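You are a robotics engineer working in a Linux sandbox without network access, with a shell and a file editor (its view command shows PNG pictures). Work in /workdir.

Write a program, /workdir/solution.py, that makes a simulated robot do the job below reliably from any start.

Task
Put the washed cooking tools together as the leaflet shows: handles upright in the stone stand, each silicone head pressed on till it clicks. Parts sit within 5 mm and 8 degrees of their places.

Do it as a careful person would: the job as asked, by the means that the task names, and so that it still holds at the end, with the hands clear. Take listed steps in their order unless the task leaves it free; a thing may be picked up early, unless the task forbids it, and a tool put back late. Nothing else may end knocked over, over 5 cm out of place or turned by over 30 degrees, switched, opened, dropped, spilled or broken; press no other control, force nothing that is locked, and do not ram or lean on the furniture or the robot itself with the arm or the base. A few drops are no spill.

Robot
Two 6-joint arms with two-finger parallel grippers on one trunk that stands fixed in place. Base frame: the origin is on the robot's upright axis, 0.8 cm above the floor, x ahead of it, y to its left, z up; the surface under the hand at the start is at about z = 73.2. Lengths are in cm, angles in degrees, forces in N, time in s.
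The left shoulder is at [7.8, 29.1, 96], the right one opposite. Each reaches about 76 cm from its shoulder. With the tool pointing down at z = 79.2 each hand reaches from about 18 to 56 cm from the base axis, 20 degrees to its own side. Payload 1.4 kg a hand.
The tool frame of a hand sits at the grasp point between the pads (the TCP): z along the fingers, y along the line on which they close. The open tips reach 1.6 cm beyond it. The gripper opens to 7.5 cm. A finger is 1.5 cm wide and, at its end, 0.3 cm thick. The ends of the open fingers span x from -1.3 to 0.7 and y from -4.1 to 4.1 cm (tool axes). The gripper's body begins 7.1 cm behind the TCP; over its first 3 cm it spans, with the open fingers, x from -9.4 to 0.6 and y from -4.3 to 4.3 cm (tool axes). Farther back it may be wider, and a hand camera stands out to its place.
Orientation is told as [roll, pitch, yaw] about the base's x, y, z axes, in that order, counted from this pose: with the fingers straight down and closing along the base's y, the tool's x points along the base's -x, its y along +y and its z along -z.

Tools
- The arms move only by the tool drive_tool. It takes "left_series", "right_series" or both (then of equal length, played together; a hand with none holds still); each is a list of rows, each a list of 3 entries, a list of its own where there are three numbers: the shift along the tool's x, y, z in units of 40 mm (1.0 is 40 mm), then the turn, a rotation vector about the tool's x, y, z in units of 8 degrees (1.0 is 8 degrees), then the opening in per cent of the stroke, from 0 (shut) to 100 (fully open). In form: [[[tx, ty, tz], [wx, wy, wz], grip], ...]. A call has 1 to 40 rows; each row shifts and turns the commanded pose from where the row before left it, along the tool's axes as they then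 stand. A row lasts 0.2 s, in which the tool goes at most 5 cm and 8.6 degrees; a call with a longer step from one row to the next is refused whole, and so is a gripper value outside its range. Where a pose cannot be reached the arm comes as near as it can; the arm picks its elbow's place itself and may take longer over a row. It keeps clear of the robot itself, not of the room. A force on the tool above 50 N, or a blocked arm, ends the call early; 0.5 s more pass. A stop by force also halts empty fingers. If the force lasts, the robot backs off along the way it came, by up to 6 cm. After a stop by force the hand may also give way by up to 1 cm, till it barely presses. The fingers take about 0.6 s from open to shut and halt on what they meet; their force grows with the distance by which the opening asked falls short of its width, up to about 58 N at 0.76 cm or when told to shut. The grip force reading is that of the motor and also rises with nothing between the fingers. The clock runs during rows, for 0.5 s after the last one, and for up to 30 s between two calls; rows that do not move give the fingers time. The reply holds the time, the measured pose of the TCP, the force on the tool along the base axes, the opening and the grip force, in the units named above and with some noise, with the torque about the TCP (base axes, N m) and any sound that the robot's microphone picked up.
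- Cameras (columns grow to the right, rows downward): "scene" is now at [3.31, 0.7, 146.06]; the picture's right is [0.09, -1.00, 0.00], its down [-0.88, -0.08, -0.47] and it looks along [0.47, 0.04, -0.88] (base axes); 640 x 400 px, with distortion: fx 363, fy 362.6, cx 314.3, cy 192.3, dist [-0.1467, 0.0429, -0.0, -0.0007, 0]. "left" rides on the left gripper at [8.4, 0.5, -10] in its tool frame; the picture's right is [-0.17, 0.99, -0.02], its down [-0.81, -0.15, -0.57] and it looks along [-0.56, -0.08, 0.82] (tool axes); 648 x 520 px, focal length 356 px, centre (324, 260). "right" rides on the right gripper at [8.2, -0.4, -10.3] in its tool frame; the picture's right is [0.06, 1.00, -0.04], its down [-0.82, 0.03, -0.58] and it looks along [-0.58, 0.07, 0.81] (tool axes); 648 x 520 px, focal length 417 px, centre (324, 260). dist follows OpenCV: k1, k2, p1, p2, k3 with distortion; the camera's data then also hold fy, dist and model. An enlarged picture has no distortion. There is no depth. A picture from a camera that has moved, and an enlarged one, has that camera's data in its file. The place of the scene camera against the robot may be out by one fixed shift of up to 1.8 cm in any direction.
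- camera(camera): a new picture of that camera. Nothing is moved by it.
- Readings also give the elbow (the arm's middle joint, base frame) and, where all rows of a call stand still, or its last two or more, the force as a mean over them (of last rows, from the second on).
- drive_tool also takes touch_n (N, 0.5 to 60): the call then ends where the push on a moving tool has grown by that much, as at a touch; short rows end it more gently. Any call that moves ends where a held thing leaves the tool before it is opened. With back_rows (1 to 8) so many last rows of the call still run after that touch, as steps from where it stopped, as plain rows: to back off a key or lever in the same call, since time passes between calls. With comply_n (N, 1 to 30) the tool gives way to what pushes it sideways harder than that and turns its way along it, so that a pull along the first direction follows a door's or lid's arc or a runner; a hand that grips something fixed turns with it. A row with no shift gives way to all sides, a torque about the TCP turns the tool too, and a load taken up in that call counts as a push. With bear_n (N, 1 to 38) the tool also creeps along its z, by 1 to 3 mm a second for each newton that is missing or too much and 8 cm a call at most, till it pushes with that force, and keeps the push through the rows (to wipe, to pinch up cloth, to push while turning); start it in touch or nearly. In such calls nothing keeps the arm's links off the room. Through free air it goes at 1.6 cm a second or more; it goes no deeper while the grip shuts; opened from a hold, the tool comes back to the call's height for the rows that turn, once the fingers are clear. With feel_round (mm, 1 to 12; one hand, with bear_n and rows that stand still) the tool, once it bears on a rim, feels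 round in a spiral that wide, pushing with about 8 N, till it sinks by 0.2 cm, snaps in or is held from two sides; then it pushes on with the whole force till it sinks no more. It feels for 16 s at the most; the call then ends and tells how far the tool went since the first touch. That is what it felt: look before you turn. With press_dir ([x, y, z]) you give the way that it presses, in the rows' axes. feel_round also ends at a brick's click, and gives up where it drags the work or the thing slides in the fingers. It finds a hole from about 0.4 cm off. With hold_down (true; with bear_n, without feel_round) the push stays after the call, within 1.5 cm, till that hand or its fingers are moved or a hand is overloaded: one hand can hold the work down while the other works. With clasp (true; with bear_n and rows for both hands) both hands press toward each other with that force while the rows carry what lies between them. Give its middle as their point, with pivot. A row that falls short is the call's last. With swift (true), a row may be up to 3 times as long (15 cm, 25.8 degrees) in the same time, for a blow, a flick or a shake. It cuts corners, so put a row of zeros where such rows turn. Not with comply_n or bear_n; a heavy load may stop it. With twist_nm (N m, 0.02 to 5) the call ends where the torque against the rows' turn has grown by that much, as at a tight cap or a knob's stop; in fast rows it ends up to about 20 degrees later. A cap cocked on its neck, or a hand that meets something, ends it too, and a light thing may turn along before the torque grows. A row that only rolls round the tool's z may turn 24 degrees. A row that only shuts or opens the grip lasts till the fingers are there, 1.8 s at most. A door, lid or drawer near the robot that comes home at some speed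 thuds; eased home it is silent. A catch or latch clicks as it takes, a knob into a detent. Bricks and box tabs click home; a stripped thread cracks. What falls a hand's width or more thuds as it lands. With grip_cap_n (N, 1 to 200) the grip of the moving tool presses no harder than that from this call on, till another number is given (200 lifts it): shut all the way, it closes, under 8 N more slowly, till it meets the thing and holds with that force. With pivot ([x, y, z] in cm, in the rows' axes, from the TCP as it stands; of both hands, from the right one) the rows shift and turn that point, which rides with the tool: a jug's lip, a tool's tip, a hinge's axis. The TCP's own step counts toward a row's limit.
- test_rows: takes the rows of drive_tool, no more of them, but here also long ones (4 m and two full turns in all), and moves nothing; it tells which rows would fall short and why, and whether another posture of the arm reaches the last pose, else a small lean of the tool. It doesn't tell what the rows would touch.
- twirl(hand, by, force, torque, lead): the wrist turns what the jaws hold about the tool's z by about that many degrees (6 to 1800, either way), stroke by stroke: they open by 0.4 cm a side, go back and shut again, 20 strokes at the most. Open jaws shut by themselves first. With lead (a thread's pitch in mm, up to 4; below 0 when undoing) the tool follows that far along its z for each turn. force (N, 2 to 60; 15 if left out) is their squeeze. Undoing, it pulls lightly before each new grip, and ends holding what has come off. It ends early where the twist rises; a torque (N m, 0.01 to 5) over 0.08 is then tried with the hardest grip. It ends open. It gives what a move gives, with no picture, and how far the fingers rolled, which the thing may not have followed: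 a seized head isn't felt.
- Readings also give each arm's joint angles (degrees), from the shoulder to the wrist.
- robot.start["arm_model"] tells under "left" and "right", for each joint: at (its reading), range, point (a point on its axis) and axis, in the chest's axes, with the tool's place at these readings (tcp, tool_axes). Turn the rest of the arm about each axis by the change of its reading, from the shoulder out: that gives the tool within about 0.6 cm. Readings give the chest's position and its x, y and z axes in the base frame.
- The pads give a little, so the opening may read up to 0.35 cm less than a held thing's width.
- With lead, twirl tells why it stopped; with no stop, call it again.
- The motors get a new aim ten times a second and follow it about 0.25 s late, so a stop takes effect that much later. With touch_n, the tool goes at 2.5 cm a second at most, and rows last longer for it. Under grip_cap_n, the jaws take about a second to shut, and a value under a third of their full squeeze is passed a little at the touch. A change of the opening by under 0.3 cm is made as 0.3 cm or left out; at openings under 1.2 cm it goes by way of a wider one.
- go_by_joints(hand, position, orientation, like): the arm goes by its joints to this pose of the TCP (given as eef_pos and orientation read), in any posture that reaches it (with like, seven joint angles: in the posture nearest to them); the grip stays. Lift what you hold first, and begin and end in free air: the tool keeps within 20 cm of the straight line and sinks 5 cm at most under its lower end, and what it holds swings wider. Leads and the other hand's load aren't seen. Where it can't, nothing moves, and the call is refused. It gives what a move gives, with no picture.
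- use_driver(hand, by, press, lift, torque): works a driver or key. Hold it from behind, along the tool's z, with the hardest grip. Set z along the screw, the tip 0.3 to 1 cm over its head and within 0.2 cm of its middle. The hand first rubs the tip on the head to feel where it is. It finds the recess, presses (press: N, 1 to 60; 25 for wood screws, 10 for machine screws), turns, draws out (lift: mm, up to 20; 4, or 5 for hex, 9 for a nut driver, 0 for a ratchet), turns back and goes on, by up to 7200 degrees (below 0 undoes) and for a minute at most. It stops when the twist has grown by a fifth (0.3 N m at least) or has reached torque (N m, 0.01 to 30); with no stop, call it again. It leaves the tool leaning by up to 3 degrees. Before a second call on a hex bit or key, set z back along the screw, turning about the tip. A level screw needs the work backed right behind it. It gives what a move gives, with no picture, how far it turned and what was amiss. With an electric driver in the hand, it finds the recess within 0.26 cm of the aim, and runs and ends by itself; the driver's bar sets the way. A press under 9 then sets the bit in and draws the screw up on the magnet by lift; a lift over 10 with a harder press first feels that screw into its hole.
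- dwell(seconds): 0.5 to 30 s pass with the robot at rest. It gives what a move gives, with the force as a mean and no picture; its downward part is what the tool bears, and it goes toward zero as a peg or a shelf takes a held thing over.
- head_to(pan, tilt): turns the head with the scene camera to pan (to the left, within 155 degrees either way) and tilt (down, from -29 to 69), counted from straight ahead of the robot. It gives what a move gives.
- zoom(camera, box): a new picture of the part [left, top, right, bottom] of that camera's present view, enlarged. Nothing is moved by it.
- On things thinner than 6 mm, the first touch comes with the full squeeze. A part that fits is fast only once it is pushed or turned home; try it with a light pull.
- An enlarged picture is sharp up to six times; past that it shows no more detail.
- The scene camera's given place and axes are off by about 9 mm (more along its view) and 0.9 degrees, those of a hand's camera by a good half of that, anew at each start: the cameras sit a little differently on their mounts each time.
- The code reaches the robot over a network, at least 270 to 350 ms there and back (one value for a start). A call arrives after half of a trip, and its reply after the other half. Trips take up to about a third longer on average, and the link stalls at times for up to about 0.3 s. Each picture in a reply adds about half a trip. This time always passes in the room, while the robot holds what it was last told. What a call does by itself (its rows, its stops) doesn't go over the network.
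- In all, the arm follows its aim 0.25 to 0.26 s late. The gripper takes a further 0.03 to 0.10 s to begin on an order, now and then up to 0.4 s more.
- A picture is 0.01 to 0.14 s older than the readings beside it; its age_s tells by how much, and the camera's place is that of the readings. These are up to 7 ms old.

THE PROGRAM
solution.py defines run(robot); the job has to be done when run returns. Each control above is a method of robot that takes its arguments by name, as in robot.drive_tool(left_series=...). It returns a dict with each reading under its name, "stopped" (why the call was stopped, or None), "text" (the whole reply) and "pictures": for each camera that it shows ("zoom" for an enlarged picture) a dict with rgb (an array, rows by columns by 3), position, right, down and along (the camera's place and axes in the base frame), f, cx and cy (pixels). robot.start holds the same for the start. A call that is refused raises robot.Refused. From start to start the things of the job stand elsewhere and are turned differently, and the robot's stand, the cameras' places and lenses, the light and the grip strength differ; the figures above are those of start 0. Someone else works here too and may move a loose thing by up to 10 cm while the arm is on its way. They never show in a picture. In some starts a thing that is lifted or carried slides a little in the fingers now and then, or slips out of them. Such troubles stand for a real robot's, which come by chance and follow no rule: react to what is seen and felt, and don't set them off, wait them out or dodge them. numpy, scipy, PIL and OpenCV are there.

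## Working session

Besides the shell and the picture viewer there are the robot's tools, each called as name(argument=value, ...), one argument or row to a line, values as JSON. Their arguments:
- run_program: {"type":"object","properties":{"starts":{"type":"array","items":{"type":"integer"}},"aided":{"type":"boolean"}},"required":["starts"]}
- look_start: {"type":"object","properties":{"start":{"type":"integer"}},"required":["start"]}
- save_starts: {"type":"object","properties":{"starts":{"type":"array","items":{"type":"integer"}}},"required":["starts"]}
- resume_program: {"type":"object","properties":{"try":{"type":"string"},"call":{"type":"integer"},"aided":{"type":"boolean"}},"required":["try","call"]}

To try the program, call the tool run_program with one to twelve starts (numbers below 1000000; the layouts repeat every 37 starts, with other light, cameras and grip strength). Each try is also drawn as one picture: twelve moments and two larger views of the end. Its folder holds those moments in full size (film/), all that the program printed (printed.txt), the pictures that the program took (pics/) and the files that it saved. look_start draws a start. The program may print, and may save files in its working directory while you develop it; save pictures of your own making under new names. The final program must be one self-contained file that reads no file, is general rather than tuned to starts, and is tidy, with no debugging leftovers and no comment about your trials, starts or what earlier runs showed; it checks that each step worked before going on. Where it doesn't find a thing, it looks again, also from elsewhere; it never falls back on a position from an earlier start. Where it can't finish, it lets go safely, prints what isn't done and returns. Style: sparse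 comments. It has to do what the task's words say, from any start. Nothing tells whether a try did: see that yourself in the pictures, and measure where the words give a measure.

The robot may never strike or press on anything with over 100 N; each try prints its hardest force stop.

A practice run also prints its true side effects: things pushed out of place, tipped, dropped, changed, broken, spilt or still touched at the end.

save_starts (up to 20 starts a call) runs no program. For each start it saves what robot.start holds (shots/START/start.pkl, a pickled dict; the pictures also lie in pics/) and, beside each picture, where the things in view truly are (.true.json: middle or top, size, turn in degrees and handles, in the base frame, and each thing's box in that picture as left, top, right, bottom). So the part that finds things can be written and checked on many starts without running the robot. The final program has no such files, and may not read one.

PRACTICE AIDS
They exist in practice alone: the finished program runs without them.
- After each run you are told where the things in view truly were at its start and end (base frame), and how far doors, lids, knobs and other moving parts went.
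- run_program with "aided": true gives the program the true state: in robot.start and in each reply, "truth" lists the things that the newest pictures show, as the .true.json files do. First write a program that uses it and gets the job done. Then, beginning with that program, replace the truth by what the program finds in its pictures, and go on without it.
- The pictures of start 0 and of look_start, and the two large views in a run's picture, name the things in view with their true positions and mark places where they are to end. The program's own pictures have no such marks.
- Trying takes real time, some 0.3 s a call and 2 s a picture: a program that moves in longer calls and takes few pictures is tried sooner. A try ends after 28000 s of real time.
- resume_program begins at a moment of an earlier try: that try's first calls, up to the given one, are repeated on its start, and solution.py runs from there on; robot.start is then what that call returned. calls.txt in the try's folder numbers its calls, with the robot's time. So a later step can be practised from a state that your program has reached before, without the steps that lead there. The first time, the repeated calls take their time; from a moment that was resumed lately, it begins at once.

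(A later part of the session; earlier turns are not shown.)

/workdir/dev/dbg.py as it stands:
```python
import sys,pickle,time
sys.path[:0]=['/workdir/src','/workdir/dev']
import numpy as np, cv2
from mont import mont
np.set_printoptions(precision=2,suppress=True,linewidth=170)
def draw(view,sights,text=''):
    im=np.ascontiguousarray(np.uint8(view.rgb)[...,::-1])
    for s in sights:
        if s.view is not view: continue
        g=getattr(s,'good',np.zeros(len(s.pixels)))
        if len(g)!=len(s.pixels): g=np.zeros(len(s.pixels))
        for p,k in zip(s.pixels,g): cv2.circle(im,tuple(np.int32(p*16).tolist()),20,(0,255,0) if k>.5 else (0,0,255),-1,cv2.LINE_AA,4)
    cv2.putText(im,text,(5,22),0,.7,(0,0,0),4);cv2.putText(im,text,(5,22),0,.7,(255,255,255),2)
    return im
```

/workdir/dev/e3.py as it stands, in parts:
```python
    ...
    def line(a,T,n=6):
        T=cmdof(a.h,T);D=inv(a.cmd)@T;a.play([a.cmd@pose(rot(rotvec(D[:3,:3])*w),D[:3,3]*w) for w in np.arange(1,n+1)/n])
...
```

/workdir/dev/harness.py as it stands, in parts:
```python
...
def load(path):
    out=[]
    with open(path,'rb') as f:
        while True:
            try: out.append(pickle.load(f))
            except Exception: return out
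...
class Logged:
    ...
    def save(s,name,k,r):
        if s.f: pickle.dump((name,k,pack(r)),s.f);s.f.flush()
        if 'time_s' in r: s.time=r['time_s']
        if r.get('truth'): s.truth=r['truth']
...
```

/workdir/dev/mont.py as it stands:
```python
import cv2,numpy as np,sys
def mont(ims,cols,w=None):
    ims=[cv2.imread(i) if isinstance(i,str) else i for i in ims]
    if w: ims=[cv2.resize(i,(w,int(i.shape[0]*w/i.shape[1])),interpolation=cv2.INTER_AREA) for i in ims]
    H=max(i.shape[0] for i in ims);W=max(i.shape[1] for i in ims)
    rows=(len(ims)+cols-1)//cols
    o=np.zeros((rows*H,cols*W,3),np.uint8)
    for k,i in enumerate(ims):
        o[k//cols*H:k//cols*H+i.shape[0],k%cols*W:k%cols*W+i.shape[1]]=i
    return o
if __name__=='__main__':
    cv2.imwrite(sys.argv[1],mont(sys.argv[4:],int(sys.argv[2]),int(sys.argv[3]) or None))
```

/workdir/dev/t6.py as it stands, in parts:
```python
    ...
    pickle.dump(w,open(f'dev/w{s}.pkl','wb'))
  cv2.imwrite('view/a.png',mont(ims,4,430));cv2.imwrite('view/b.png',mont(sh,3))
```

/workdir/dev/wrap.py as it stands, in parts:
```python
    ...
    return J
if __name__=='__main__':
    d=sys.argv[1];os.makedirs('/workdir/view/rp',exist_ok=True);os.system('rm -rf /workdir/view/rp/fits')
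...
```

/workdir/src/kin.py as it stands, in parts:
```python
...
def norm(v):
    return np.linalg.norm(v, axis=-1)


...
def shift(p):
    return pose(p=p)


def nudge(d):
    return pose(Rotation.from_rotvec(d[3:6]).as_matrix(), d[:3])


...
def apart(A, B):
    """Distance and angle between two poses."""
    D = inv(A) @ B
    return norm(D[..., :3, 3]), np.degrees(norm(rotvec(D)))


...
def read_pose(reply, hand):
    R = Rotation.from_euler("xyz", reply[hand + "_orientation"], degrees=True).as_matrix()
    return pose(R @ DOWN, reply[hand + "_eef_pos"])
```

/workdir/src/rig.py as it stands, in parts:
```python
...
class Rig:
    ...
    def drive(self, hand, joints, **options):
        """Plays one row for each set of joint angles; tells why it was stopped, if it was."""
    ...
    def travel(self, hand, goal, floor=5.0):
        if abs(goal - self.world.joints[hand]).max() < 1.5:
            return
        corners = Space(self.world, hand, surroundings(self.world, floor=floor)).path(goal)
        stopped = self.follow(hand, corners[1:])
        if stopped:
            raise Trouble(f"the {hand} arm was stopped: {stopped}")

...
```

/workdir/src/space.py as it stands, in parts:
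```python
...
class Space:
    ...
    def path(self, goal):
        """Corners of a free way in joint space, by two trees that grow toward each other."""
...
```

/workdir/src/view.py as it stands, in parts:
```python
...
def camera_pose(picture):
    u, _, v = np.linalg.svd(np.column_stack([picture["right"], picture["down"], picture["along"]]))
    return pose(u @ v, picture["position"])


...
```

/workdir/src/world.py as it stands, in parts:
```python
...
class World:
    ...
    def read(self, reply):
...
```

View /workdir/runs/011_start0/film.png

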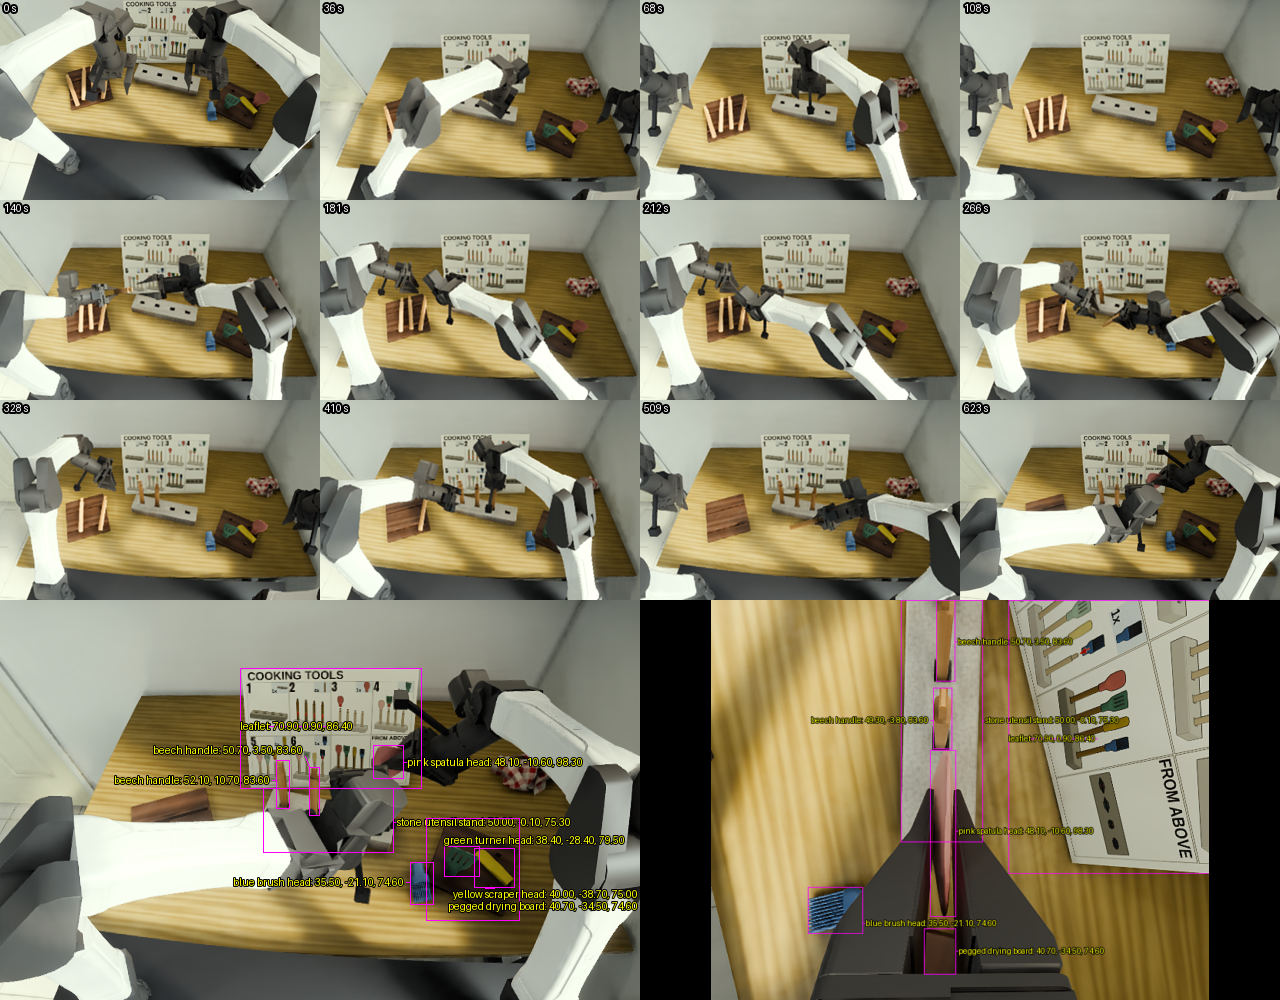

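```bash
cd /workdir && export OMP_NUM_THREADS=1 && cat > dev/osc.py <<'EOF'
from dbg import *
import harness
from job import *
L=harness.load(f'runs/{sys.argv[1]}/log.pkl');st=L[0][2];a,b=int(sys.argv[2]),int(sys.argv[3]);H=sys.argv[4]
mount=inv(read_pose(st,H))@camera_pose(st['pictures'][H]);cmd=read_pose(st,H)
for i,(n,k,r) in enumerate(L):
    for row in k.get(H+'_series',[]): cmd=cmd@nudge(np.r_[np.array(row[0])*4,np.radians(row[1])*8])
    if not a<=i<=b: continue
    c=ik(H,cmd)
    if 'time_s' in r: q=ik(H,read_pose(r,H));print(i,'%.1f'%r['time_s'],len(k.get(H+'_series',[])),'cmd',c,'lag',c-q,'xyz',cmd[:3,3]-read_pose(r,H)[:3,3])
    elif k['camera']==H:
        p=list(r['pictures'].values())[0];T=camera_pose(p)@inv(mount);print(i,'      picture'+' '*43,'lag',c-ik(H,T),'xyz',cmd[:3,3]-T[:3,3])
EOF
python dev/osc.py 011_start0 59 100 right
```

```text
59 139.8 24 cmd [ 31.    34.86 103.17 -36.22  21.59 -57.09] lag [ 0.08  0.49 -0.64  0.31 -0.47 -0.82] xyz [ 0.03  0.18 -0.04]
62       picture                                            lag [-0.07  0.57 -0.75  0.22 -0.55 -0.12] xyz [ 0.11  0.1  -0.06]
63 144.1 8 cmd [ 38.49  41.09  94.32 -35.84  28.79 -53.48] lag [-0.08  0.05 -0.46  1.07 -0.08 -0.11] xyz [ 0.08 -0.02 -0.06]
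64 145.2 1 cmd [ 38.38  40.75  94.9  -35.84  28.79 -53.48] lag [ 0.04 -0.25  0.05 -0.02  0.11  0.04] xyz [-0.02  0.01  0.21]
65 146.2 1 cmd [ 38.48  40.57  94.34 -35.84  28.79 -53.48] lag [ 0.04 -0.21 -0.12 -0.08  0.03 -0.03] xyz [0.01 0.05 0.31]
66 148.5 2 cmd [ 38.48  40.57  94.34 -35.84  28.79 -53.48] lag [ 0.04 -0.13  0.2  -0.59  0.19  0.48] xyz [-0.01  0.01  0.14]
67 150.3 2 cmd [ 38.48  40.57  94.34 -35.84  28.79 -53.48] lag [ 0.03 -0.    0.08 -0.72  0.04  0.67] xyz [-0.02  0.04  0.13]
68 151.8 0 cmd [ 38.48  40.57  94.34 -35.84  28.79 -53.48] lag [ 0.03 -0.    0.08 -0.72  0.04  0.67] xyz [-0.02  0.04  0.13]
69 154.7 0 cmd [ 38.48  40.57  94.34 -35.84  28.79 -53.48] lag [ 0.03 -0.    0.08 -0.72  0.04  0.67] xyz [-0.02  0.04  0.13]
70       picture                                            lag [-0.02 -0.02  0.1  -0.8  -0.03  0.86] xyz [-0.    0.01  0.15]
73 161.2 0 cmd [ 38.48  40.57  94.34 -35.84  28.79 -53.48] lag [ 0.03 -0.    0.08 -0.72  0.04  0.67] xyz [-0.02  0.04  0.13]
74 165.5 0 cmd [ 38.48  40.57  94.34 -35.84  28.79 -53.48] lag [ 0.03 -0.    0.08 -0.72  0.04  0.67] xyz [-0.02  0.04  0.13]
75 170.6 21 cmd [ 52.93  63.11  42.62  37.14 141.94  41.64] lag [ 0.04  0.03 -0.14  0.36  0.35  0.5 ] xyz [-0.03 -0.06  0.04]
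76       picture                                            lag [ 0.08  0.06 -0.23  0.5   0.38  0.64] xyz [-0.06 -0.05  0.05]
79 174.1 4 cmd [ 53.24  65.2   41.8   37.02 143.53  44.76] lag [ 0.14  0.47 -0.95  0.4   0.7   0.56] xyz [0.06 0.1  0.14]
80 175.2 1 cmd [ 52.99  65.33  41.21  37.02 143.53  44.76] lag [-0.05  0.01  0.37 -0.43  0.28 -0.04] xyz [ 0.07 -0.1  -0.12]
81 176.3 1 cmd [ 53.2   65.35  41.62  37.02 143.53  44.76] lag [ 0.03  0.54 -1.42  0.25  0.27 -0.05] xyz [0.2  0.22 0.31]
82 177.5 1 cmd [ 53.19  65.41  40.81  37.02 143.53  44.76] lag [ 0.04  0.58 -1.45  0.61  0.21  0.03] xyz [0.12 0.16 0.22]
83       picture                                            lag [ 0.06  0.51 -1.19  0.5   0.26  0.11] xyz [0.09 0.14 0.16]
86 180.9 3 cmd [ 53.    65.55  41.    37.8  142.87  44.26] lag [-0.02  0.37 -0.89  0.34 -0.12  0.01] xyz [0.09 0.12 0.08]
87 181.9 1 cmd [ 53.03  65.71  40.29  37.8  142.87  44.26] lag [-0.1   0.14  0.15 -0.18 -0.21 -0.06] xyz [ 0.04 -0.04 -0.24]
88 183.0 1 cmd [ 52.99  65.84  40.6   37.8  142.87  44.26] lag [-0.08 -0.4   1.32 -0.98 -0.22 -0.08] xyz [-0.01 -0.08 -0.26]
89       picture                                            lag [-0.04 -0.49  1.5  -1.03 -0.17  0.02] xyz [-0.05 -0.07 -0.27]
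92 186.8 5 cmd [ 52.97  66.44  42.26  35.83 143.65  45.21] lag [-0.1  -0.    0.4  -0.45  0.15  0.26] xyz [ 0.09 -0.09 -0.14]
93       picture                                            lag [-0.06 -0.12  0.67 -0.61  0.22  0.38] xyz [ 0.06 -0.09 -0.15]
96 190.5 5 cmd [ 52.96  67.7   44.53  32.48 143.62  45.46] lag [-0.01  0.53 -0.67  0.38  0.22  0.51] xyz [ 0.06 -0.   -0.17]
97       picture                                            lag [-0.    0.3  -0.43  0.33  0.13  0.52] xyz [ 0.02  0.01 -0.08]
100 193.8 3 cmd [ 52.96  68.05  44.74  33.87 142.05  45.55] lag [ 0.02  0.34 -0.69  2.06 -0.89 -0.05] xyz [-0.39 -0.16 -0.39]
```

```bash
cd /workdir && cp solution.py dev/sol_dev.py && cat > solution.py <<'EOF'
import sys;sys.path[:0]=['/workdir/dev','/workdir/src']
from dbg import *
from job import *
def run(robot):
    w=World(robot.start);rig=Rig(robot,w);f=open('out.txt','w');H='right'
    for h in SIDE: rig.travel(h,PARKED[h],10)
    def e():
        T=fk(H,rig.aim[H]);R=fk(H,w.joints[H]);return '%4.1f %4.1f %4.1f (%.1f)'%(*(R[:3,3]-T[:3,3])*10,apart(T,R)[1])
    for q in ([53,62,41.8,37,143.5,44.8],[38.5,41,94,-36,29,-53],[10,25,110,30,90,10]):
        rig.travel(H,np.array(q,float),3);print(q,file=f)
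        for mode in ('rows','dwell','long'):
            for d in ([0,0,1.5],[.2,0,0],[0,.15,0],[0,0,-1.5],[-.2,-.15,0]):
                T=shift(d)@fk(H,rig.aim[H]);n=3 if norm(d)>1 else 1
                js=list(np.linspace(rig.aim[H],ik(H,T),n+1)[1:]);rig.drive(H,js+js[-1:]*(6 if mode=='long' else 0));o=[e()]
                for i in range(4):
                    if mode=='dwell': w.read(robot.dwell(seconds=.5))
                    else: rig.drive(H,js[-1:])
                    o.append(e())
                print('%5s %-16s'%(mode,d),' | '.join(o),file=f,flush=True)
EOF
```

```text
(no output)
```

run_program(
  starts=[0],
  aided=true,
)

```text
start 0: the program ran to its end; ended at 307 s after 230 calls; force stops 0; side effects: none; picture: runs/012_start0/film.png
truly, at the start (base frame, cm): stone utensil stand middle [50.0, -0.1, 75.3], turned -101.0 degrees; beech handle middle [39.7, 44.1, 76.1], turned -56.0 degrees; beech handle middle [44.1, 39.5, 76.1], turned -74.0 degrees; beech handle middle [45.6, 35.3, 76.1], turned -71.0 degrees; beech handle middle [45.8, 29.0, 76.1], turned -84.0 degrees; pink spatula head middle [40.9, -42.5, 79.4], turned 56.0 degrees; green turner head middle [38.4, -28.4, 79.5], turned -114.0 degrees; yellow scraper head middle [40.0, -38.7, 75.0], turned 124.0 degrees; blue brush head middle [35.5, -21.1, 74.6], turned -86.0 degrees; pegged drying board middle [40.7, -34.5, 74.6], turned -114.0 degrees; ribbed drying board middle [44.2, 37.6, 74.3], turned -67.0 degrees; leaflet middle [70.9, 0.9, 86.4], turned -84.0 degrees
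truly, at the end (base frame, cm): stone utensil stand middle [50.0, -0.1, 75.3], turned -101.0 degrees; beech handle middle [39.7, 44.1, 76.1], turned -56.0 degrees; beech handle middle [44.1, 39.5, 76.1], turned -74.0 degrees; beech handle middle [45.6, 35.3, 76.1], turned -71.0 degrees; beech handle middle [45.8, 29.0, 76.1], turned -84.0 degrees; pink spatula head middle [40.9, -42.5, 79.4], turned 56.0 degrees; green turner head middle [38.4, -28.4, 79.5], turned -114.0 degrees; yellow scraper head middle [40.0, -38.7, 75.0], turned 124.0 degrees; blue brush head middle [35.5, -21.1, 74.6], turned -86.0 degrees; pegged drying board middle [40.7, -34.5, 74.6], turned -114.0 degrees; ribbed drying board middle [44.2, 37.6, 74.3], turned -67.0 degrees; leaflet middle [70.9, 0.9, 86.4], turned -84.0 degrees; checked napkin middle [69.7, -56.2, 75.3], its own corners [[76.5, -54.0, 74.1], [73.4, -63.1, 73.2], [63.1, -56.5, 73.2], [70.5, -45.1, 73.6]], 17% lying open
```

```bash
cd /workdir && cat runs/012_start0/out.txt
```

```text
[53, 62, 41.8, 37, 143.5, 44.8]
 rows [0, 0, 1.5]      -0.6  0.5 -2.9 (0.5) | -0.5  0.5 -2.8 (0.5) | -0.5  0.5 -2.8 (0.5) | -0.5  0.5 -2.8 (0.5) | -0.5  0.5 -2.8 (0.5)
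 rows [0.2, 0, 0]      -1.5  1.1 -0.0 (0.3) | -1.5  1.1 -0.0 (0.3) | -1.5  1.1 -0.0 (0.3) | -1.5  1.1 -0.0 (0.3) | -1.5  1.1 -0.0 (0.3)
 rows [0, 0.15, 0]     -0.7  1.0  1.1 (0.4) | -0.7  1.1  1.3 (0.5) | -0.7  1.1  1.3 (0.5) | -0.7  1.1  1.3 (0.5) | -0.7  1.1  1.3 (0.5)
 rows [0, 0, -1.5]     -1.4  0.8 -0.4 (0.5) | -1.4  0.8 -0.2 (0.5) | -1.4  0.8 -0.2 (0.5) | -1.4  0.8 -0.2 (0.5) | -1.4  0.8 -0.2 (0.5)
 rows [-0.2, -0.15, 0] -1.6  0.1 -3.8 (0.9) | -1.6  0.1 -3.9 (0.9) | -1.6  0.1 -3.9 (0.9) | -1.6  0.1 -3.9 (0.9) | -1.6  0.1 -3.9 (0.9)
dwell [0, 0, 1.5]      -0.0  1.2 -3.2 (0.4) | -0.0  1.2 -3.1 (0.4) | -0.0  1.2 -3.1 (0.4) | -0.0  1.2 -3.1 (0.4) | -0.0  1.2 -3.1 (0.4)
dwell [0.2, 0, 0]      -0.0  2.0  2.4 (0.5) | -0.0  1.8  2.4 (0.5) | -0.0  1.8  2.4 (0.5) | -0.0  1.8  2.4 (0.5) | -0.0  1.8  2.4 (0.5)
dwell [0, 0.15, 0]     -0.3  1.4  2.2 (0.4) | -0.3  1.4  2.4 (0.4) | -0.3  1.4  2.4 (0.4) | -0.3  1.4  2.4 (0.4) | -0.3  1.4  2.4 (0.4)
dwell [0, 0, -1.5]     -0.9 -0.1  0.9 (0.4) | -0.9 -0.1  0.9 (0.4) | -0.9 -0.1  0.9 (0.4) | -0.9 -0.1  0.9 (0.4) | -0.9 -0.1  0.9 (0.4)
dwell [-0.2, -0.15, 0] -1.0 -0.5 -2.8 (0.8) | -1.0 -0.5 -2.8 (0.8) | -1.0 -0.5 -2.8 (0.8) | -1.0 -0.5 -2.8 (0.8) | -1.0 -0.5 -2.8 (0.8)
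 long [0, 0, 1.5]       0.7  1.2 -0.5 (0.4) |  0.7  1.2 -0.5 (0.4) |  0.7  1.2 -0.5 (0.4) |  0.7  1.2 -0.5 (0.4) |  0.7  1.2 -0.5 (0.4)
 long [0.2, 0, 0]      -0.0  2.0  1.9 (0.5) | -0.0  2.0  1.9 (0.5) | -0.0  2.0  1.9 (0.5) | -0.0  2.0  1.9 (0.5) | -0.0  2.0  1.9 (0.5)
 long [0, 0.15, 0]      0.9  1.2  1.4 (0.5) |  0.9  1.2  1.4 (0.5) |  0.9  1.2  1.4 (0.5) |  0.9  1.2  1.4 (0.5) |  0.9  1.2  1.4 (0.5)
 long [0, 0, -1.5]     -1.2 -0.7 -2.9 (0.7) | -1.2 -0.7 -2.9 (0.7) | -1.2 -0.7 -2.9 (0.7) | -1.2 -0.7 -2.9 (0.7) | -1.2 -0.7 -2.9 (0.7)
 long [-0.2, -0.15, 0] -1.3 -0.9 -2.6 (0.7) | -1.3 -0.9 -2.6 (0.7) | -1.3 -0.9 -2.6 (0.7) | -1.3 -0.9 -2.6 (0.7) | -1.3 -0.9 -2.6 (0.7)
[38.5, 41, 94, -36, 29, -53]
 rows [0, 0, 1.5]      -1.0  0.2 -3.6 (0.2) | -1.0  0.2 -3.6 (0.2) | -1.0  0.2 -3.6 (0.2) | -1.0  0.2 -3.6 (0.2) | -1.0  0.2 -3.6 (0.2)
 rows [0.2, 0, 0]      -1.9  0.6 -2.0 (0.2) | -1.9  0.6 -2.0 (0.2) | -1.9  0.6 -2.0 (0.2) | -1.9  0.6 -2.0 (0.2) | -1.9  0.6 -2.0 (0.2)
 rows [0, 0.15, 0]     -0.2  0.1  1.1 (0.3) | -0.2  0.1  1.1 (0.3) | -0.2  0.1  1.1 (0.3) | -0.2  0.1  1.1 (0.3) | -0.2  0.1  1.1 (0.3)
 rows [0, 0, -1.5]     -0.4  0.7  0.2 (0.4) | -0.4  0.7  0.4 (0.4) | -0.4  0.7  0.4 (0.4) | -0.4  0.7  0.4 (0.4) | -0.4  0.7  0.4 (0.4)
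 rows [-0.2, -0.15, 0]  0.2  0.3 -3.1 (0.6) |  0.2  0.3 -3.2 (0.7) |  0.2  0.3 -3.2 (0.7) |  0.2  0.3 -3.2 (0.7) |  0.2  0.3 -3.2 (0.7)
dwell [0, 0, 1.5]       1.1 -0.5 -1.8 (0.3) |  1.1 -0.5 -1.6 (0.3) |  1.1 -0.5 -1.6 (0.3) |  1.1 -0.5 -1.6 (0.3) |  1.1 -0.5 -1.6 (0.3)
dwell [0.2, 0, 0]      -0.2 -0.1 -0.5 (0.2) | -0.1  0.2  0.0 (0.2) | -0.1  0.2  0.0 (0.2) | -0.1  0.2  0.0 (0.2) | -0.1  0.2  0.0 (0.2)
dwell [0, 0.15, 0]      0.2 -0.1  1.9 (0.2) |  0.2 -0.1  1.9 (0.2) |  0.2 -0.1  1.9 (0.2) |  0.2 -0.1  1.9 (0.2) |  0.2 -0.1  1.9 (0.2)
dwell [0, 0, -1.5]      0.4 -0.1  1.7 (0.4) |  0.4 -0.1  1.7 (0.4) |  0.4 -0.1  1.7 (0.4) |  0.4 -0.1  1.7 (0.4) |  0.4 -0.1  1.7 (0.4)
dwell [-0.2, -0.15, 0] -0.6 -0.0 -2.9 (0.7) | -0.5 -0.0 -2.9 (0.7) | -0.5 -0.0 -2.9 (0.7) | -0.5 -0.0 -2.9 (0.7) | -0.5 -0.0 -2.9 (0.7)
 long [0, 0, 1.5]      -0.2  0.3 -2.0 (0.2) | -0.2  0.3 -2.0 (0.2) | -0.2  0.3 -2.0 (0.2) | -0.2  0.3 -2.0 (0.2) | -0.2  0.3 -2.0 (0.2)
 long [0.2, 0, 0]      -0.3  1.1  1.3 (0.2) | -0.3  1.1  1.3 (0.2) | -0.3  1.1  1.3 (0.2) | -0.3  1.1  1.3 (0.2) | -0.3  1.1  1.3 (0.2)
 long [0, 0.15, 0]      0.0  0.6  2.0 (0.3) |  0.0  0.6  2.0 (0.3) |  0.0  0.6  2.0 (0.3) |  0.0  0.6  2.0 (0.3) |  0.0  0.6  2.0 (0.3)
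 long [0, 0, -1.5]      0.6  0.5  1.3 (0.3) |  0.6  0.5  1.3 (0.3) |  0.6  0.5  1.3 (0.3) |  0.6  0.5  1.3 (0.3) |  0.6  0.5  1.3 (0.3)
 long [-0.2, -0.15, 0]  0.3  0.9 -2.0 (0.7) |  0.3  0.9 -2.0 (0.7) |  0.3  0.9 -2.0 (0.7) |  0.3  0.9 -2.0 (0.7) |  0.3  0.9 -2.0 (0.7)
[10, 25, 110, 30, 90, 10]
 rows [0, 0, 1.5]      -0.3  1.5 -0.6 (0.6) | -0.2  1.5 -0.3 (0.6) | -0.2  1.5 -0.3 (0.6) | -0.2  1.5 -0.3 (0.6) | -0.2  1.5 -0.2 (0.6)
 rows [0.2, 0, 0]       0.3  2.0  1.1 (0.7) |  0.3  2.0  1.1 (0.6) |  0.3  2.0  1.1 (0.6) |  0.3  2.0  1.1 (0.6) |  0.3  2.0  1.1 (0.6)
 rows [0, 0.15, 0]      1.1  2.0  0.5 (0.7) |  1.1  2.0  0.5 (0.7) |  1.1  2.0  0.5 (0.7) |  1.1  2.0  0.5 (0.7) |  1.1  2.0  0.5 (0.7)
 rows [0, 0, -1.5]     -0.2  0.6  2.2 (0.5) | -0.2  0.6  2.2 (0.5) | -0.2  0.6  2.2 (0.5) | -0.2  0.6  2.2 (0.5) | -0.2  0.6  2.2 (0.5)
 rows [-0.2, -0.15, 0] -1.8  0.8  0.2 (0.6) | -1.8  0.7  0.2 (0.6) | -1.8  0.7  0.2 (0.6) | -1.8  0.7  0.2 (0.6) | -1.8  0.7  0.2 (0.6)
dwell [0, 0, 1.5]      -1.0  0.4 -0.9 (0.4) | -1.0  0.4 -0.9 (0.4) | -1.0  0.4 -0.9 (0.4) | -1.0  0.4 -0.9 (0.4) | -1.0  0.4 -0.9 (0.4)
dwell [0.2, 0, 0]      -0.4  0.5  1.1 (0.4) | -0.4  0.5  1.1 (0.4) | -0.4  0.5  1.1 (0.4) | -0.4  0.5  1.1 (0.4) | -0.4  0.5  1.1 (0.4)
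dwell [0, 0.15, 0]      0.1  0.6  1.2 (0.5) |  0.1  0.6  1.2 (0.5) |  0.1  0.6  1.2 (0.5) |  0.1  0.6  1.2 (0.5) |  0.1  0.6  1.2 (0.5)
dwell [0, 0, -1.5]     -1.3  1.1  2.0 (0.5) | -1.3  1.1  2.0 (0.5) | -1.3  1.1  2.0 (0.5) | -1.3  1.1  2.0 (0.5) | -1.3  1.1  2.0 (0.5)
dwell [-0.2, -0.15, 0] -2.0  1.6  0.2 (0.6) | -2.0  1.6  0.2 (0.6) | -2.0  1.6  0.2 (0.6) | -2.0  1.6  0.2 (0.6) | -2.0  1.6  0.2 (0.6)
 long [0, 0, 1.5]      -0.1  1.3 -1.1 (0.5) | -0.1  1.3 -1.1 (0.5) | -0.1  1.3 -1.1 (0.5) | -0.1  1.3 -1.1 (0.5) | -0.1  1.3 -1.1 (0.5)
 long [0.2, 0, 0]       0.5  1.5  0.5 (0.5) |  0.5  1.5  0.5 (0.5) |  0.5  1.5  0.5 (0.5) |  0.5  1.5  0.5 (0.5) |  0.5  1.5  0.5 (0.5)
 long [0, 0.15, 0]      0.0  0.9  0.5 (0.6) |  0.0  0.9  0.5 (0.6) |  0.0  0.9  0.5 (0.6) |  0.0  0.9  0.5 (0.6) |  0.0  0.9  0.5 (0.6)
 long [0, 0, -1.5]     -1.6  0.5  0.4 (0.6) | -1.6  0.5  0.4 (0.6) | -1.6  0.5  0.4 (0.6) | -1.6  0.5  0.4 (0.6) | -1.6  0.5  0.4 (0.6)
 long [-0.2, -0.15, 0] -1.8  0.6 -0.6 (0.6) | -1.8  0.6 -0.6 (0.6) | -1.8  0.6 -0.6 (0.6) | -1.8  0.6 -0.6 (0.6) | -1.8  0.6 -0.6 (0.6)
```

```bash
cd /workdir && cat > solution.py <<'EOF'
import sys;sys.path[:0]=['/workdir/dev','/workdir/src']
from dbg import *
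from job import *
def run(robot):
    w=World(robot.start);rig=Rig(robot,w);H='right';D=[];G=np.random.default_rng(int(robot.start['right_eef_pos'][0]*100))
    for h in SIDE: rig.travel(h,PARKED[h],10)
    for q in ([50,55,48,37,143.5,44.8],[38.5,41,94,-36,29,-53],[10,20,105,35,90,10]):
        q=np.array(q,float);rig.travel(H,q,3)
        for i in range(90):
            n=G.choice([1,1,2,4,8]);s=G.choice([.03,.1,.3,1,2]);d=G.normal(0,s,6)*(G.random(6)<G.choice([.3,1]))
            d=np.where(abs(rig.aim[H]+d-q)>3,-d,d)
            a,j=rig.aim[H],w.joints[H];rig.drive(H,list(np.linspace(a,a+d,n+1)[1:]));D.append(np.r_[n,a,j,d,w.joints[H],rig.reply[H+'_joint angles']])
    np.save('d.npy',D)
EOF
```

```text
(no output)
```

run_program(
  starts=[0,1],
  aided=true,
)

```text
start 0: the program crashed; ended at 132 s after 79 calls; force stops 0; side effects: none; picture: runs/013_start0/film.png
truly, at the start (base frame, cm): stone utensil stand middle [50.0, -0.1, 75.3], turned -101.0 degrees; beech handle middle [39.7, 44.1, 76.1], turned -56.0 degrees; beech handle middle [44.1, 39.5, 76.1], turned -74.0 degrees; beech handle middle [45.6, 35.3, 76.1], turned -71.0 degrees; beech handle middle [45.8, 29.0, 76.1], turned -84.0 degrees; pink spatula head middle [40.9, -42.5, 79.4], turned 56.0 degrees; green turner head middle [38.4, -28.4, 79.5], turned -114.0 degrees; yellow scraper head middle [40.0, -38.7, 75.0], turned 124.0 degrees; blue brush head middle [35.5, -21.1, 74.6], turned -86.0 degrees; pegged drying board middle [40.7, -34.5, 74.6], turned -114.0 degrees; ribbed drying board middle [44.2, 37.6, 74.3], turned -67.0 degrees; leaflet middle [70.9, 0.9, 86.4], turned -84.0 degrees
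truly, at the end (base frame, cm): stone utensil stand middle [50.0, -0.1, 75.3], turned -101.0 degrees; beech handle middle [39.7, 44.1, 76.1], turned -56.0 degrees; beech handle middle [44.1, 39.5, 76.1], turned -74.0 degrees; beech handle middle [45.6, 35.3, 76.1], turned -71.0 degrees; beech handle middle [45.8, 29.0, 76.1], turned -84.0 degrees; pink spatula head middle [40.9, -42.5, 79.4], turned 56.0 degrees; yellow scraper head middle [40.0, -38.7, 75.0], turned 124.0 degrees; blue brush head middle [35.5, -21.1, 74.6], turned -86.0 degrees; leaflet middle [70.9, 0.9, 86.4], turned -84.0 degrees; ribbed drying board middle [44.2, 37.6, 74.3], turned -67.0 degrees
Traceback (most recent call last):
  File "solution.py", line 12, in run
    a,j=rig.aim[H],w.joints[H];rig.drive(H,list(np.linspace(a,a+d,n+1)[1:]));D.append(np.r_[n,a,j,d,w.joints[H],rig.reply[H+'_joint angles']])
                               ~~~~~~~~~^^^^^^^^^^^^^^^^^^^^^^^^^^^^^^^^^^^^
  File "/workdir/src/rig.py", line 26, in drive
    self.reply = self.robot.drive_tool(**{hand + "_series": rows}, **options)
                 ~~~~~~~~~~~~~~~~~~~~~^^^^^^^^^^^^^^^^^^^^^^^^^^^^^^^^^^^^^^^
Refused: row 1 steps farther than a row can; nothing moved

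start 1: the program ran to its end; ended at 443 s after 275 calls; force stops 0; side effects: none; picture: runs/013_start1/film.png
truly, at the start (base frame, cm): stone utensil stand middle [48.0, -1.0, 76.5], turned -52.0 degrees; beech handle middle [47.0, 45.5, 77.2], turned 78.0 degrees; beech handle middle [46.1, 41.2, 77.2], turned 78.0 degrees; beech handle middle [45.2, 36.9, 77.2], turned 78.0 degrees; beech handle middle [44.7, 31.2, 77.2], turned -88.0 degrees; pink spatula head middle [51.8, -29.9, 80.2], turned 95.0 degrees; green turner head middle [42.7, -22.3, 80.2], turned -85.0 degrees; yellow scraper head middle [57.7, -28.8, 75.8], turned -67.0 degrees; blue brush head middle [48.0, -34.1, 76.3], turned 164.0 degrees; ribbed drying board middle [46.2, 38.8, 75.6], turned -102.0 degrees; pegged drying board middle [47.3, -26.1, 75.8], turned -85.0 degrees
truly, at the end (base frame, cm): stone utensil stand middle [48.0, -1.0, 76.5], turned -52.0 degrees; beech handle middle [47.0, 45.5, 77.2], turned 78.0 degrees; beech handle middle [46.1, 41.2, 77.2], turned 78.0 degrees; beech handle middle [45.2, 36.9, 77.2], turned 78.0 degrees; beech handle middle [44.7, 31.2, 77.2], turned -88.0 degrees; pink spatula head middle [51.8, -29.9, 80.2], turned 95.0 degrees; green turner head middle [42.7, -22.3, 80.2], turned -84.0 degrees; yellow scraper head middle [57.7, -28.8, 75.7], turned -67.0 degrees; blue brush head middle [48.0, -34.1, 76.3], turned 164.0 degrees; pegged drying board middle [47.3, -26.1, 75.8], turned -85.0 degrees; ribbed drying board middle [46.2, 38.8, 75.6], turned -102.0 degrees
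```

```bash
cd /workdir && export OMP_NUM_THREADS=1 && python -c "import matplotlib" ; cat > dev/lag.py <<'EOF'
from dbg import *
D=np.vstack([np.load(f'runs/013_start{s}/d.npy') for s in (0,1)]);n,a,j,d,j2=D[:,0],D[:,1:7],D[:,7:13],D[:,13:19],D[:,19:25]
l0,l1=a-j,a+d-j2
def plot(x,y,c,t,sx,sy):
    im=np.full((300,400,3),255,np.uint8);cv2.line(im,(0,150),(400,150),(0,0,0));cv2.line(im,(200,0),(200,300),(0,0,0))
    for u,v,k in zip(x,y,c): cv2.circle(im,(int(200+u*sx),int(150-v*sy)),2,{1:(0,0,255),2:(0,160,255),4:(0,160,0),8:(255,0,0)}[k],-1)
    cv2.putText(im,t,(5,20),0,.6,(0,0,0));return im
if __name__=='__main__':
  cv2.imwrite('view/a.png',mont([plot(np.sign(d[:,k])*abs(d[:,k])**.5,l1[:,k],n,'lag J%d vs sqrt d'%(k+1),100,100) for k in range(6)],3))
  for i in range(90,115): print(int(n[i]),d[i],j2[i]-j[i],l1[i])
EOF
python dev/lag.py
```

```text
Traceback (most recent call last):
  File "<string>", line 1, in <module>
    import matplotlib
ModuleNotFoundError: No module named 'matplotlib'
Traceback (most recent call last):
  File "/workdir/dev/lag.py", line 2, in <module>
    D=np.vstack([np.load(f'runs/013_start{s}/d.npy') for s in (0,1)]);n,a,j,d,j2=D[:,0],D[:,1:7],D[:,7:13],D[:,13:19],D[:,19:25]
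                 ~~~~~~~^^^^^^^^^^^^^^^^^^^^^^^^^^^^
FileNotFoundError: [Errno 2] No such file or directory: 'runs/013_start0/d.npy'
```

View /workdir/view/a.png

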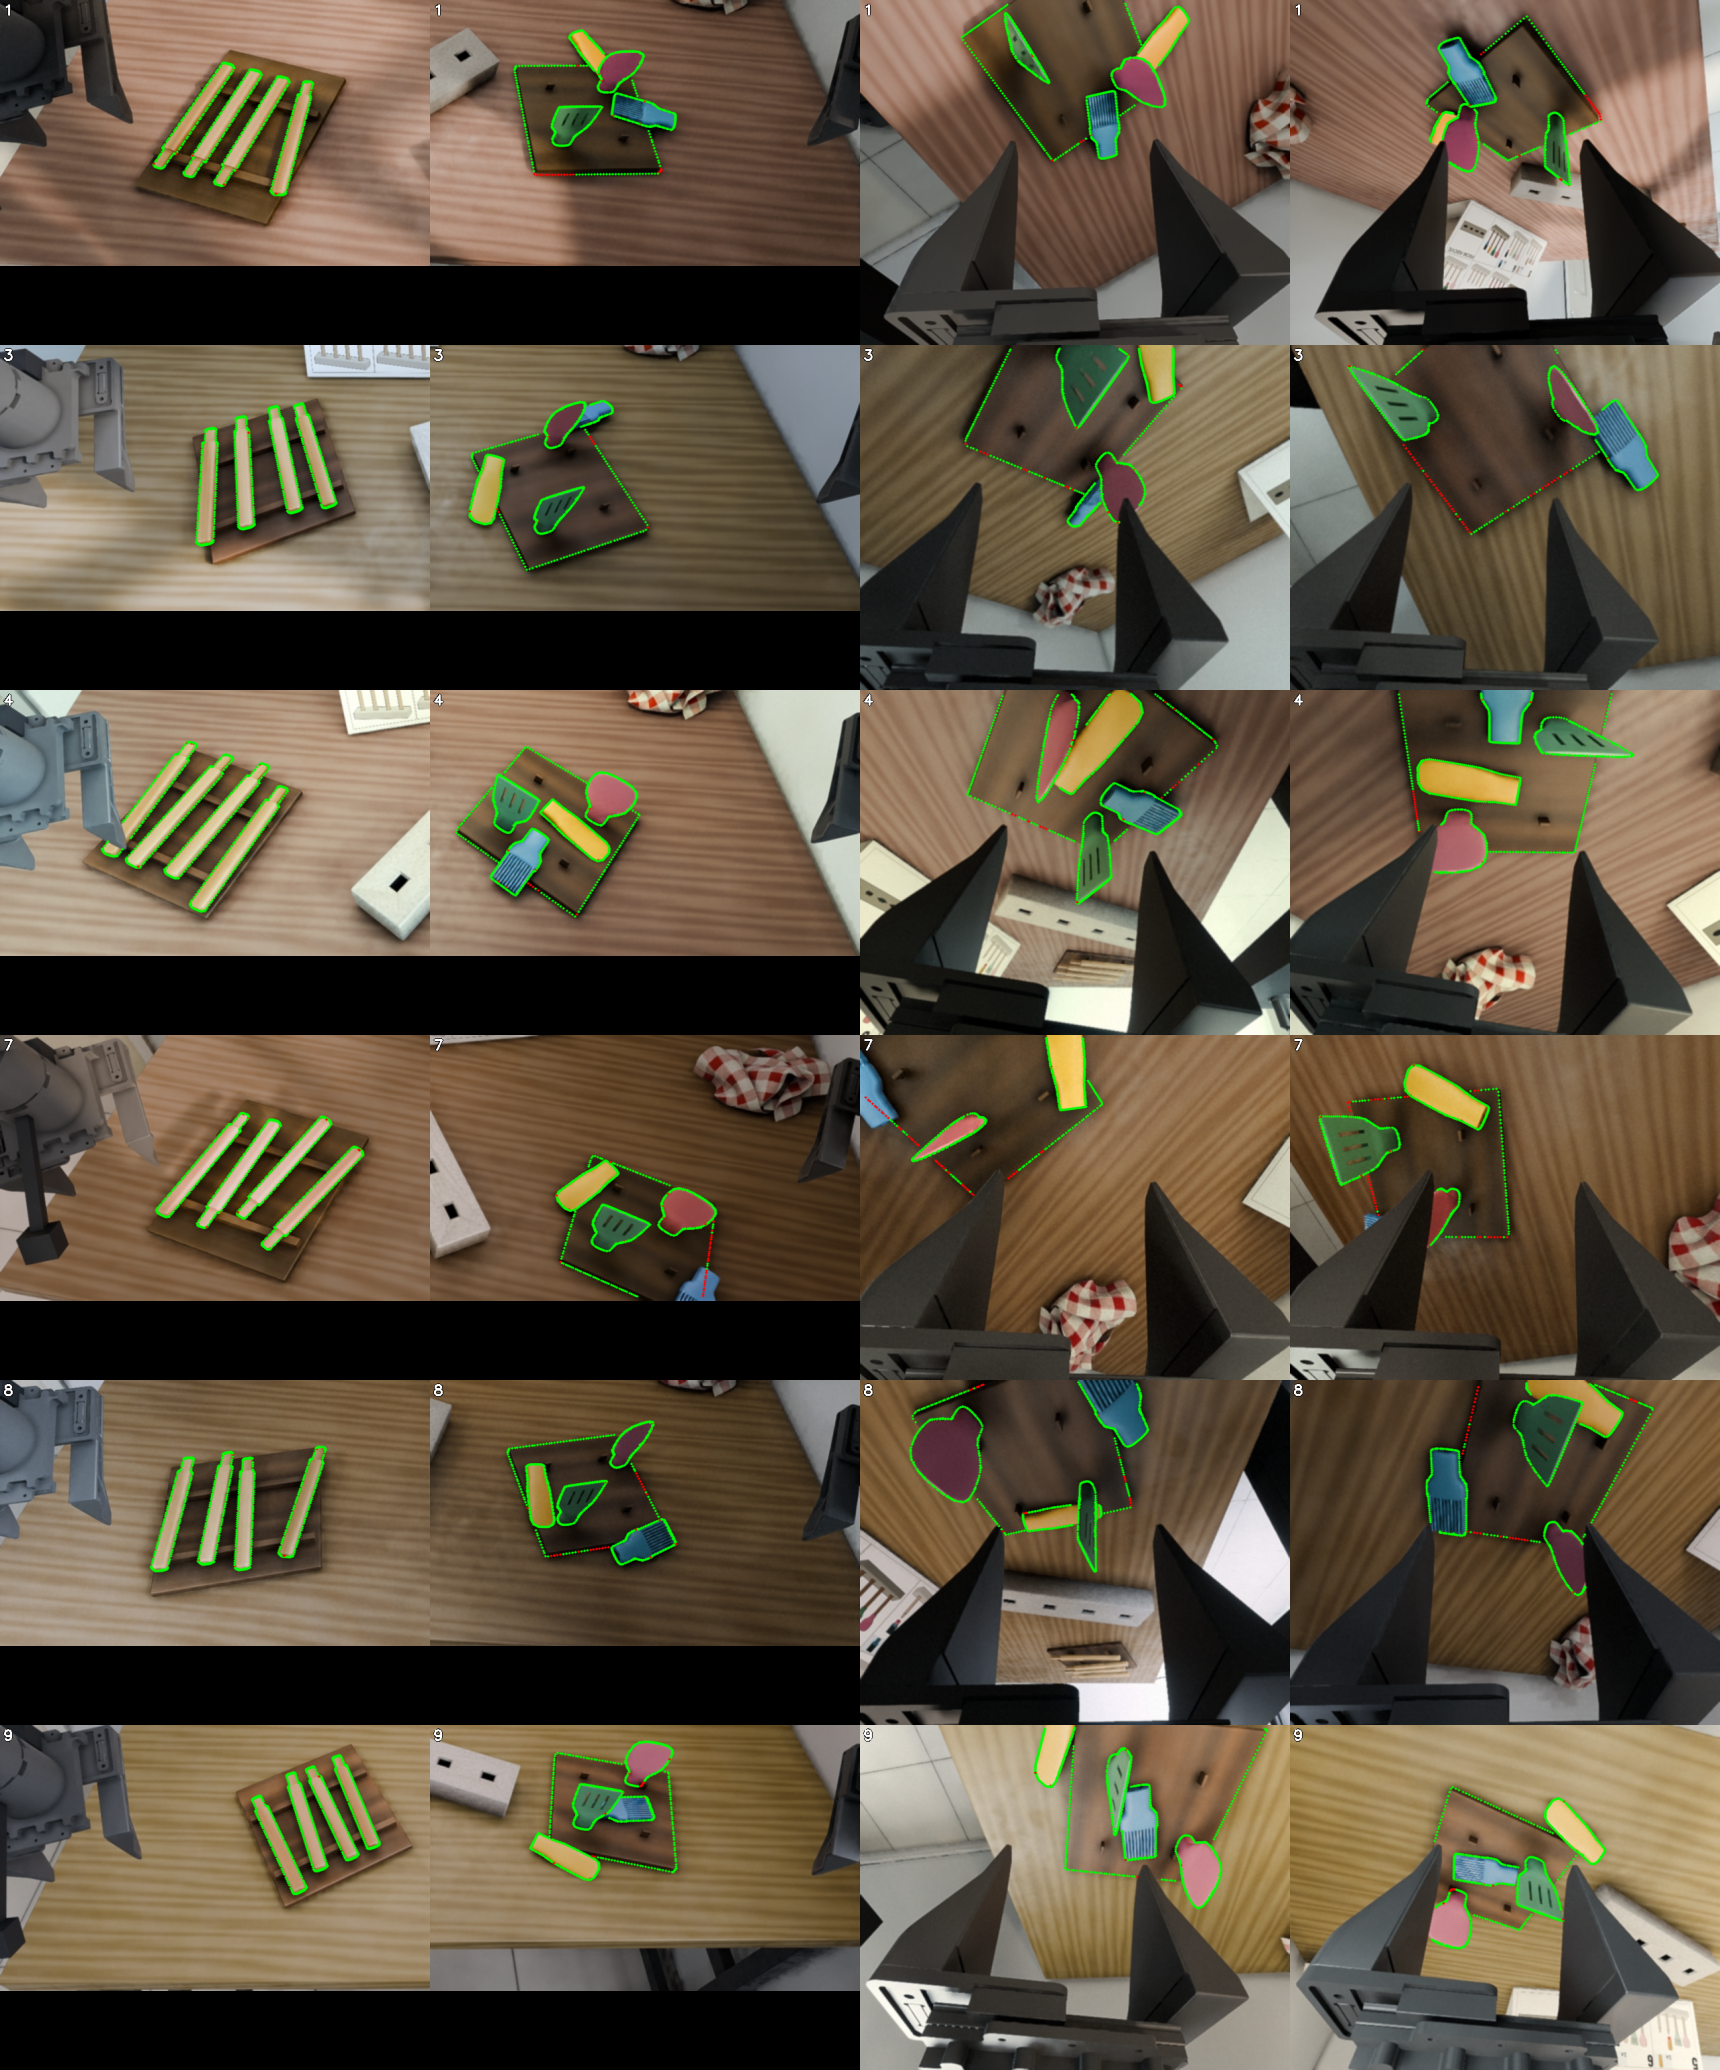

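```bash
cd /workdir && export OMP_NUM_THREADS=1 && sed -i 's/for s in (0,1)/for s in (1,)/' dev/lag.py && python dev/lag.py
```

```text
8 [-0.    2.26 -0.    1.16 -2.22 -0.  ] [ 0.16  1.87  0.11  0.98 -1.92 -0.67] [-0.11  0.45  0.05 -0.56 -0.37  0.34]
1 [-0.12 -0.05  1.32 -0.   -0.   -0.  ] [-0.14  0.15  1.47 -0.31 -0.3   0.06] [-0.1   0.25 -0.1  -0.25 -0.08  0.28]
1 [-0.01 -0.    0.13  0.    0.55  0.  ] [-0.07 -0.09  0.22 -0.11  0.26  0.02] [-0.03  0.34 -0.2  -0.14  0.22  0.27]
1 [ 0.49 -0.79  1.05  0.07 -0.    0.  ] [ 0.38 -0.34  1.18 -0.59  0.22  0.63] [ 0.08 -0.11 -0.33  0.51  0.   -0.37]
4 [ 0.02 -0.01  0.01  0.   -0.03 -0.  ] [ 0.02  0.   -0.16  0.22 -0.06 -0.16] [ 0.08 -0.12 -0.16  0.3   0.04 -0.21]
8 [ 0.   -0.01 -0.    0.01  0.    0.03] [0. 0. 0. 0. 0. 0.] [ 0.08 -0.13 -0.16  0.31  0.04 -0.18]
8 [-0.   -0.07  0.1   0.05 -0.   -0.  ] [ 0.06 -0.2   0.04 -0.25  0.07  0.15] [ 0.02  0.   -0.1   0.61 -0.04 -0.33]
1 [ 0.91 -0.26  0.   -0.   -0.   -0.  ] [ 0.92 -0.15 -0.21  0.39 -0.08 -0.04] [ 0.01 -0.11  0.11  0.21  0.04 -0.29]
2 [ 0.16 -0.23 -0.07  0.57  0.45 -0.21] [ 0.1  -0.02 -0.08  0.06  0.1   0.05] [ 0.06 -0.32  0.12  0.73  0.39 -0.56]
1 [-0.03  0.    0.   -0.   -0.    0.  ] [-0.05  0.02 -0.12  0.13 -0.05 -0.02] [ 0.08 -0.33  0.25  0.6   0.44 -0.53]
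1 [-2.45 -0.   -1.43  0.    0.   -0.  ] [-2.14 -0.35 -1.56  1.06  0.22 -0.27] [-0.23  0.02  0.37 -0.45  0.22 -0.26]
2 [-0.    0.   -0.   -0.33 -0.   -0.  ] [-0.12  0.06 -0.25  0.03 -0.03 -0.38] [-0.11 -0.04  0.61 -0.82  0.25  0.12]
8 [-0.32 -0.01 -0.28 -0.89 -0.75  0.08] [-0.39 -0.05  0.19 -1.59 -0.34  0.28] [-0.05 -0.    0.14 -0.12 -0.16 -0.09]
4 [ 0.16 -0.12  0.04 -0.19  0.02 -0.05] [ 0.07 -0.   -0.12  0.01 -0.06 -0.01] [ 0.04 -0.12  0.29 -0.32 -0.09 -0.13]
4 [ 0.63 -3.3  -0.68 -1.05  2.71  3.5 ] [ 0.65 -3.12 -0.41 -1.22  2.35  3.03] [ 0.02 -0.3   0.03 -0.16  0.27  0.35]
1 [-0.   -0.   -0.69 -0.   -0.    0.  ] [ 0.   -0.2  -0.61 -0.14  0.1   0.11] [ 0.01 -0.1  -0.05 -0.01  0.17  0.24]
4 [-0.   -0.02  0.    0.    0.   -0.04] [0. 0. 0. 0. 0. 0.] [ 0.01 -0.12 -0.05 -0.01  0.17  0.2 ]
1 [ 0.24 -0.    0.48 -0.    0.   -0.  ] [ 0.23 -0.09  0.4  -0.04 -0.01 -0.03] [ 0.02 -0.04  0.02  0.03  0.19  0.23]
8 [ 0.03 -0.06  0.12  0.1  -0.   -0.05] [ 0.03 -0.05  0.19 -0.02  0.05 -0.  ] [ 0.03 -0.05 -0.05  0.15  0.13  0.19]
1 [ 0. -0. -0. -0. -0. -0.] [ 0.01 -0.03  0.02  0.01  0.01  0.  ] [ 0.02 -0.02 -0.07  0.14  0.12  0.18]
1 [ 0.    0.    0.   -0.    0.   -2.76] [ 0.02 -0.15  0.09  0.14  0.02 -2.48] [ 0.    0.13 -0.16  0.    0.11 -0.1 ]
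8 [ 1.19  0.3  -0.84  0.12 -2.49 -3.16] [ 1.11  0.18 -1.08  0.16 -2.17 -2.98] [ 0.09  0.25  0.08 -0.04 -0.21 -0.28]
4 [-0.08 -0.    0.34  0.11  0.25 -0.  ] [-0.06  0.07  0.5  -0.26  0.02  0.03] [ 0.07  0.18 -0.08  0.33  0.03 -0.31]
2 [-0.38  0.85 -0.35  1.56  0.07  0.52] [-0.42  0.99 -0.8   1.98 -0.12 -0.09] [ 0.1   0.04  0.37 -0.09  0.21  0.3 ]
1 [ 0.   -0.01 -0.   -0.   -0.    0.  ] [ 0.02  0.01 -0.05  0.06 -0.08 -0.02] [ 0.08  0.02  0.42 -0.15  0.29  0.33]
```

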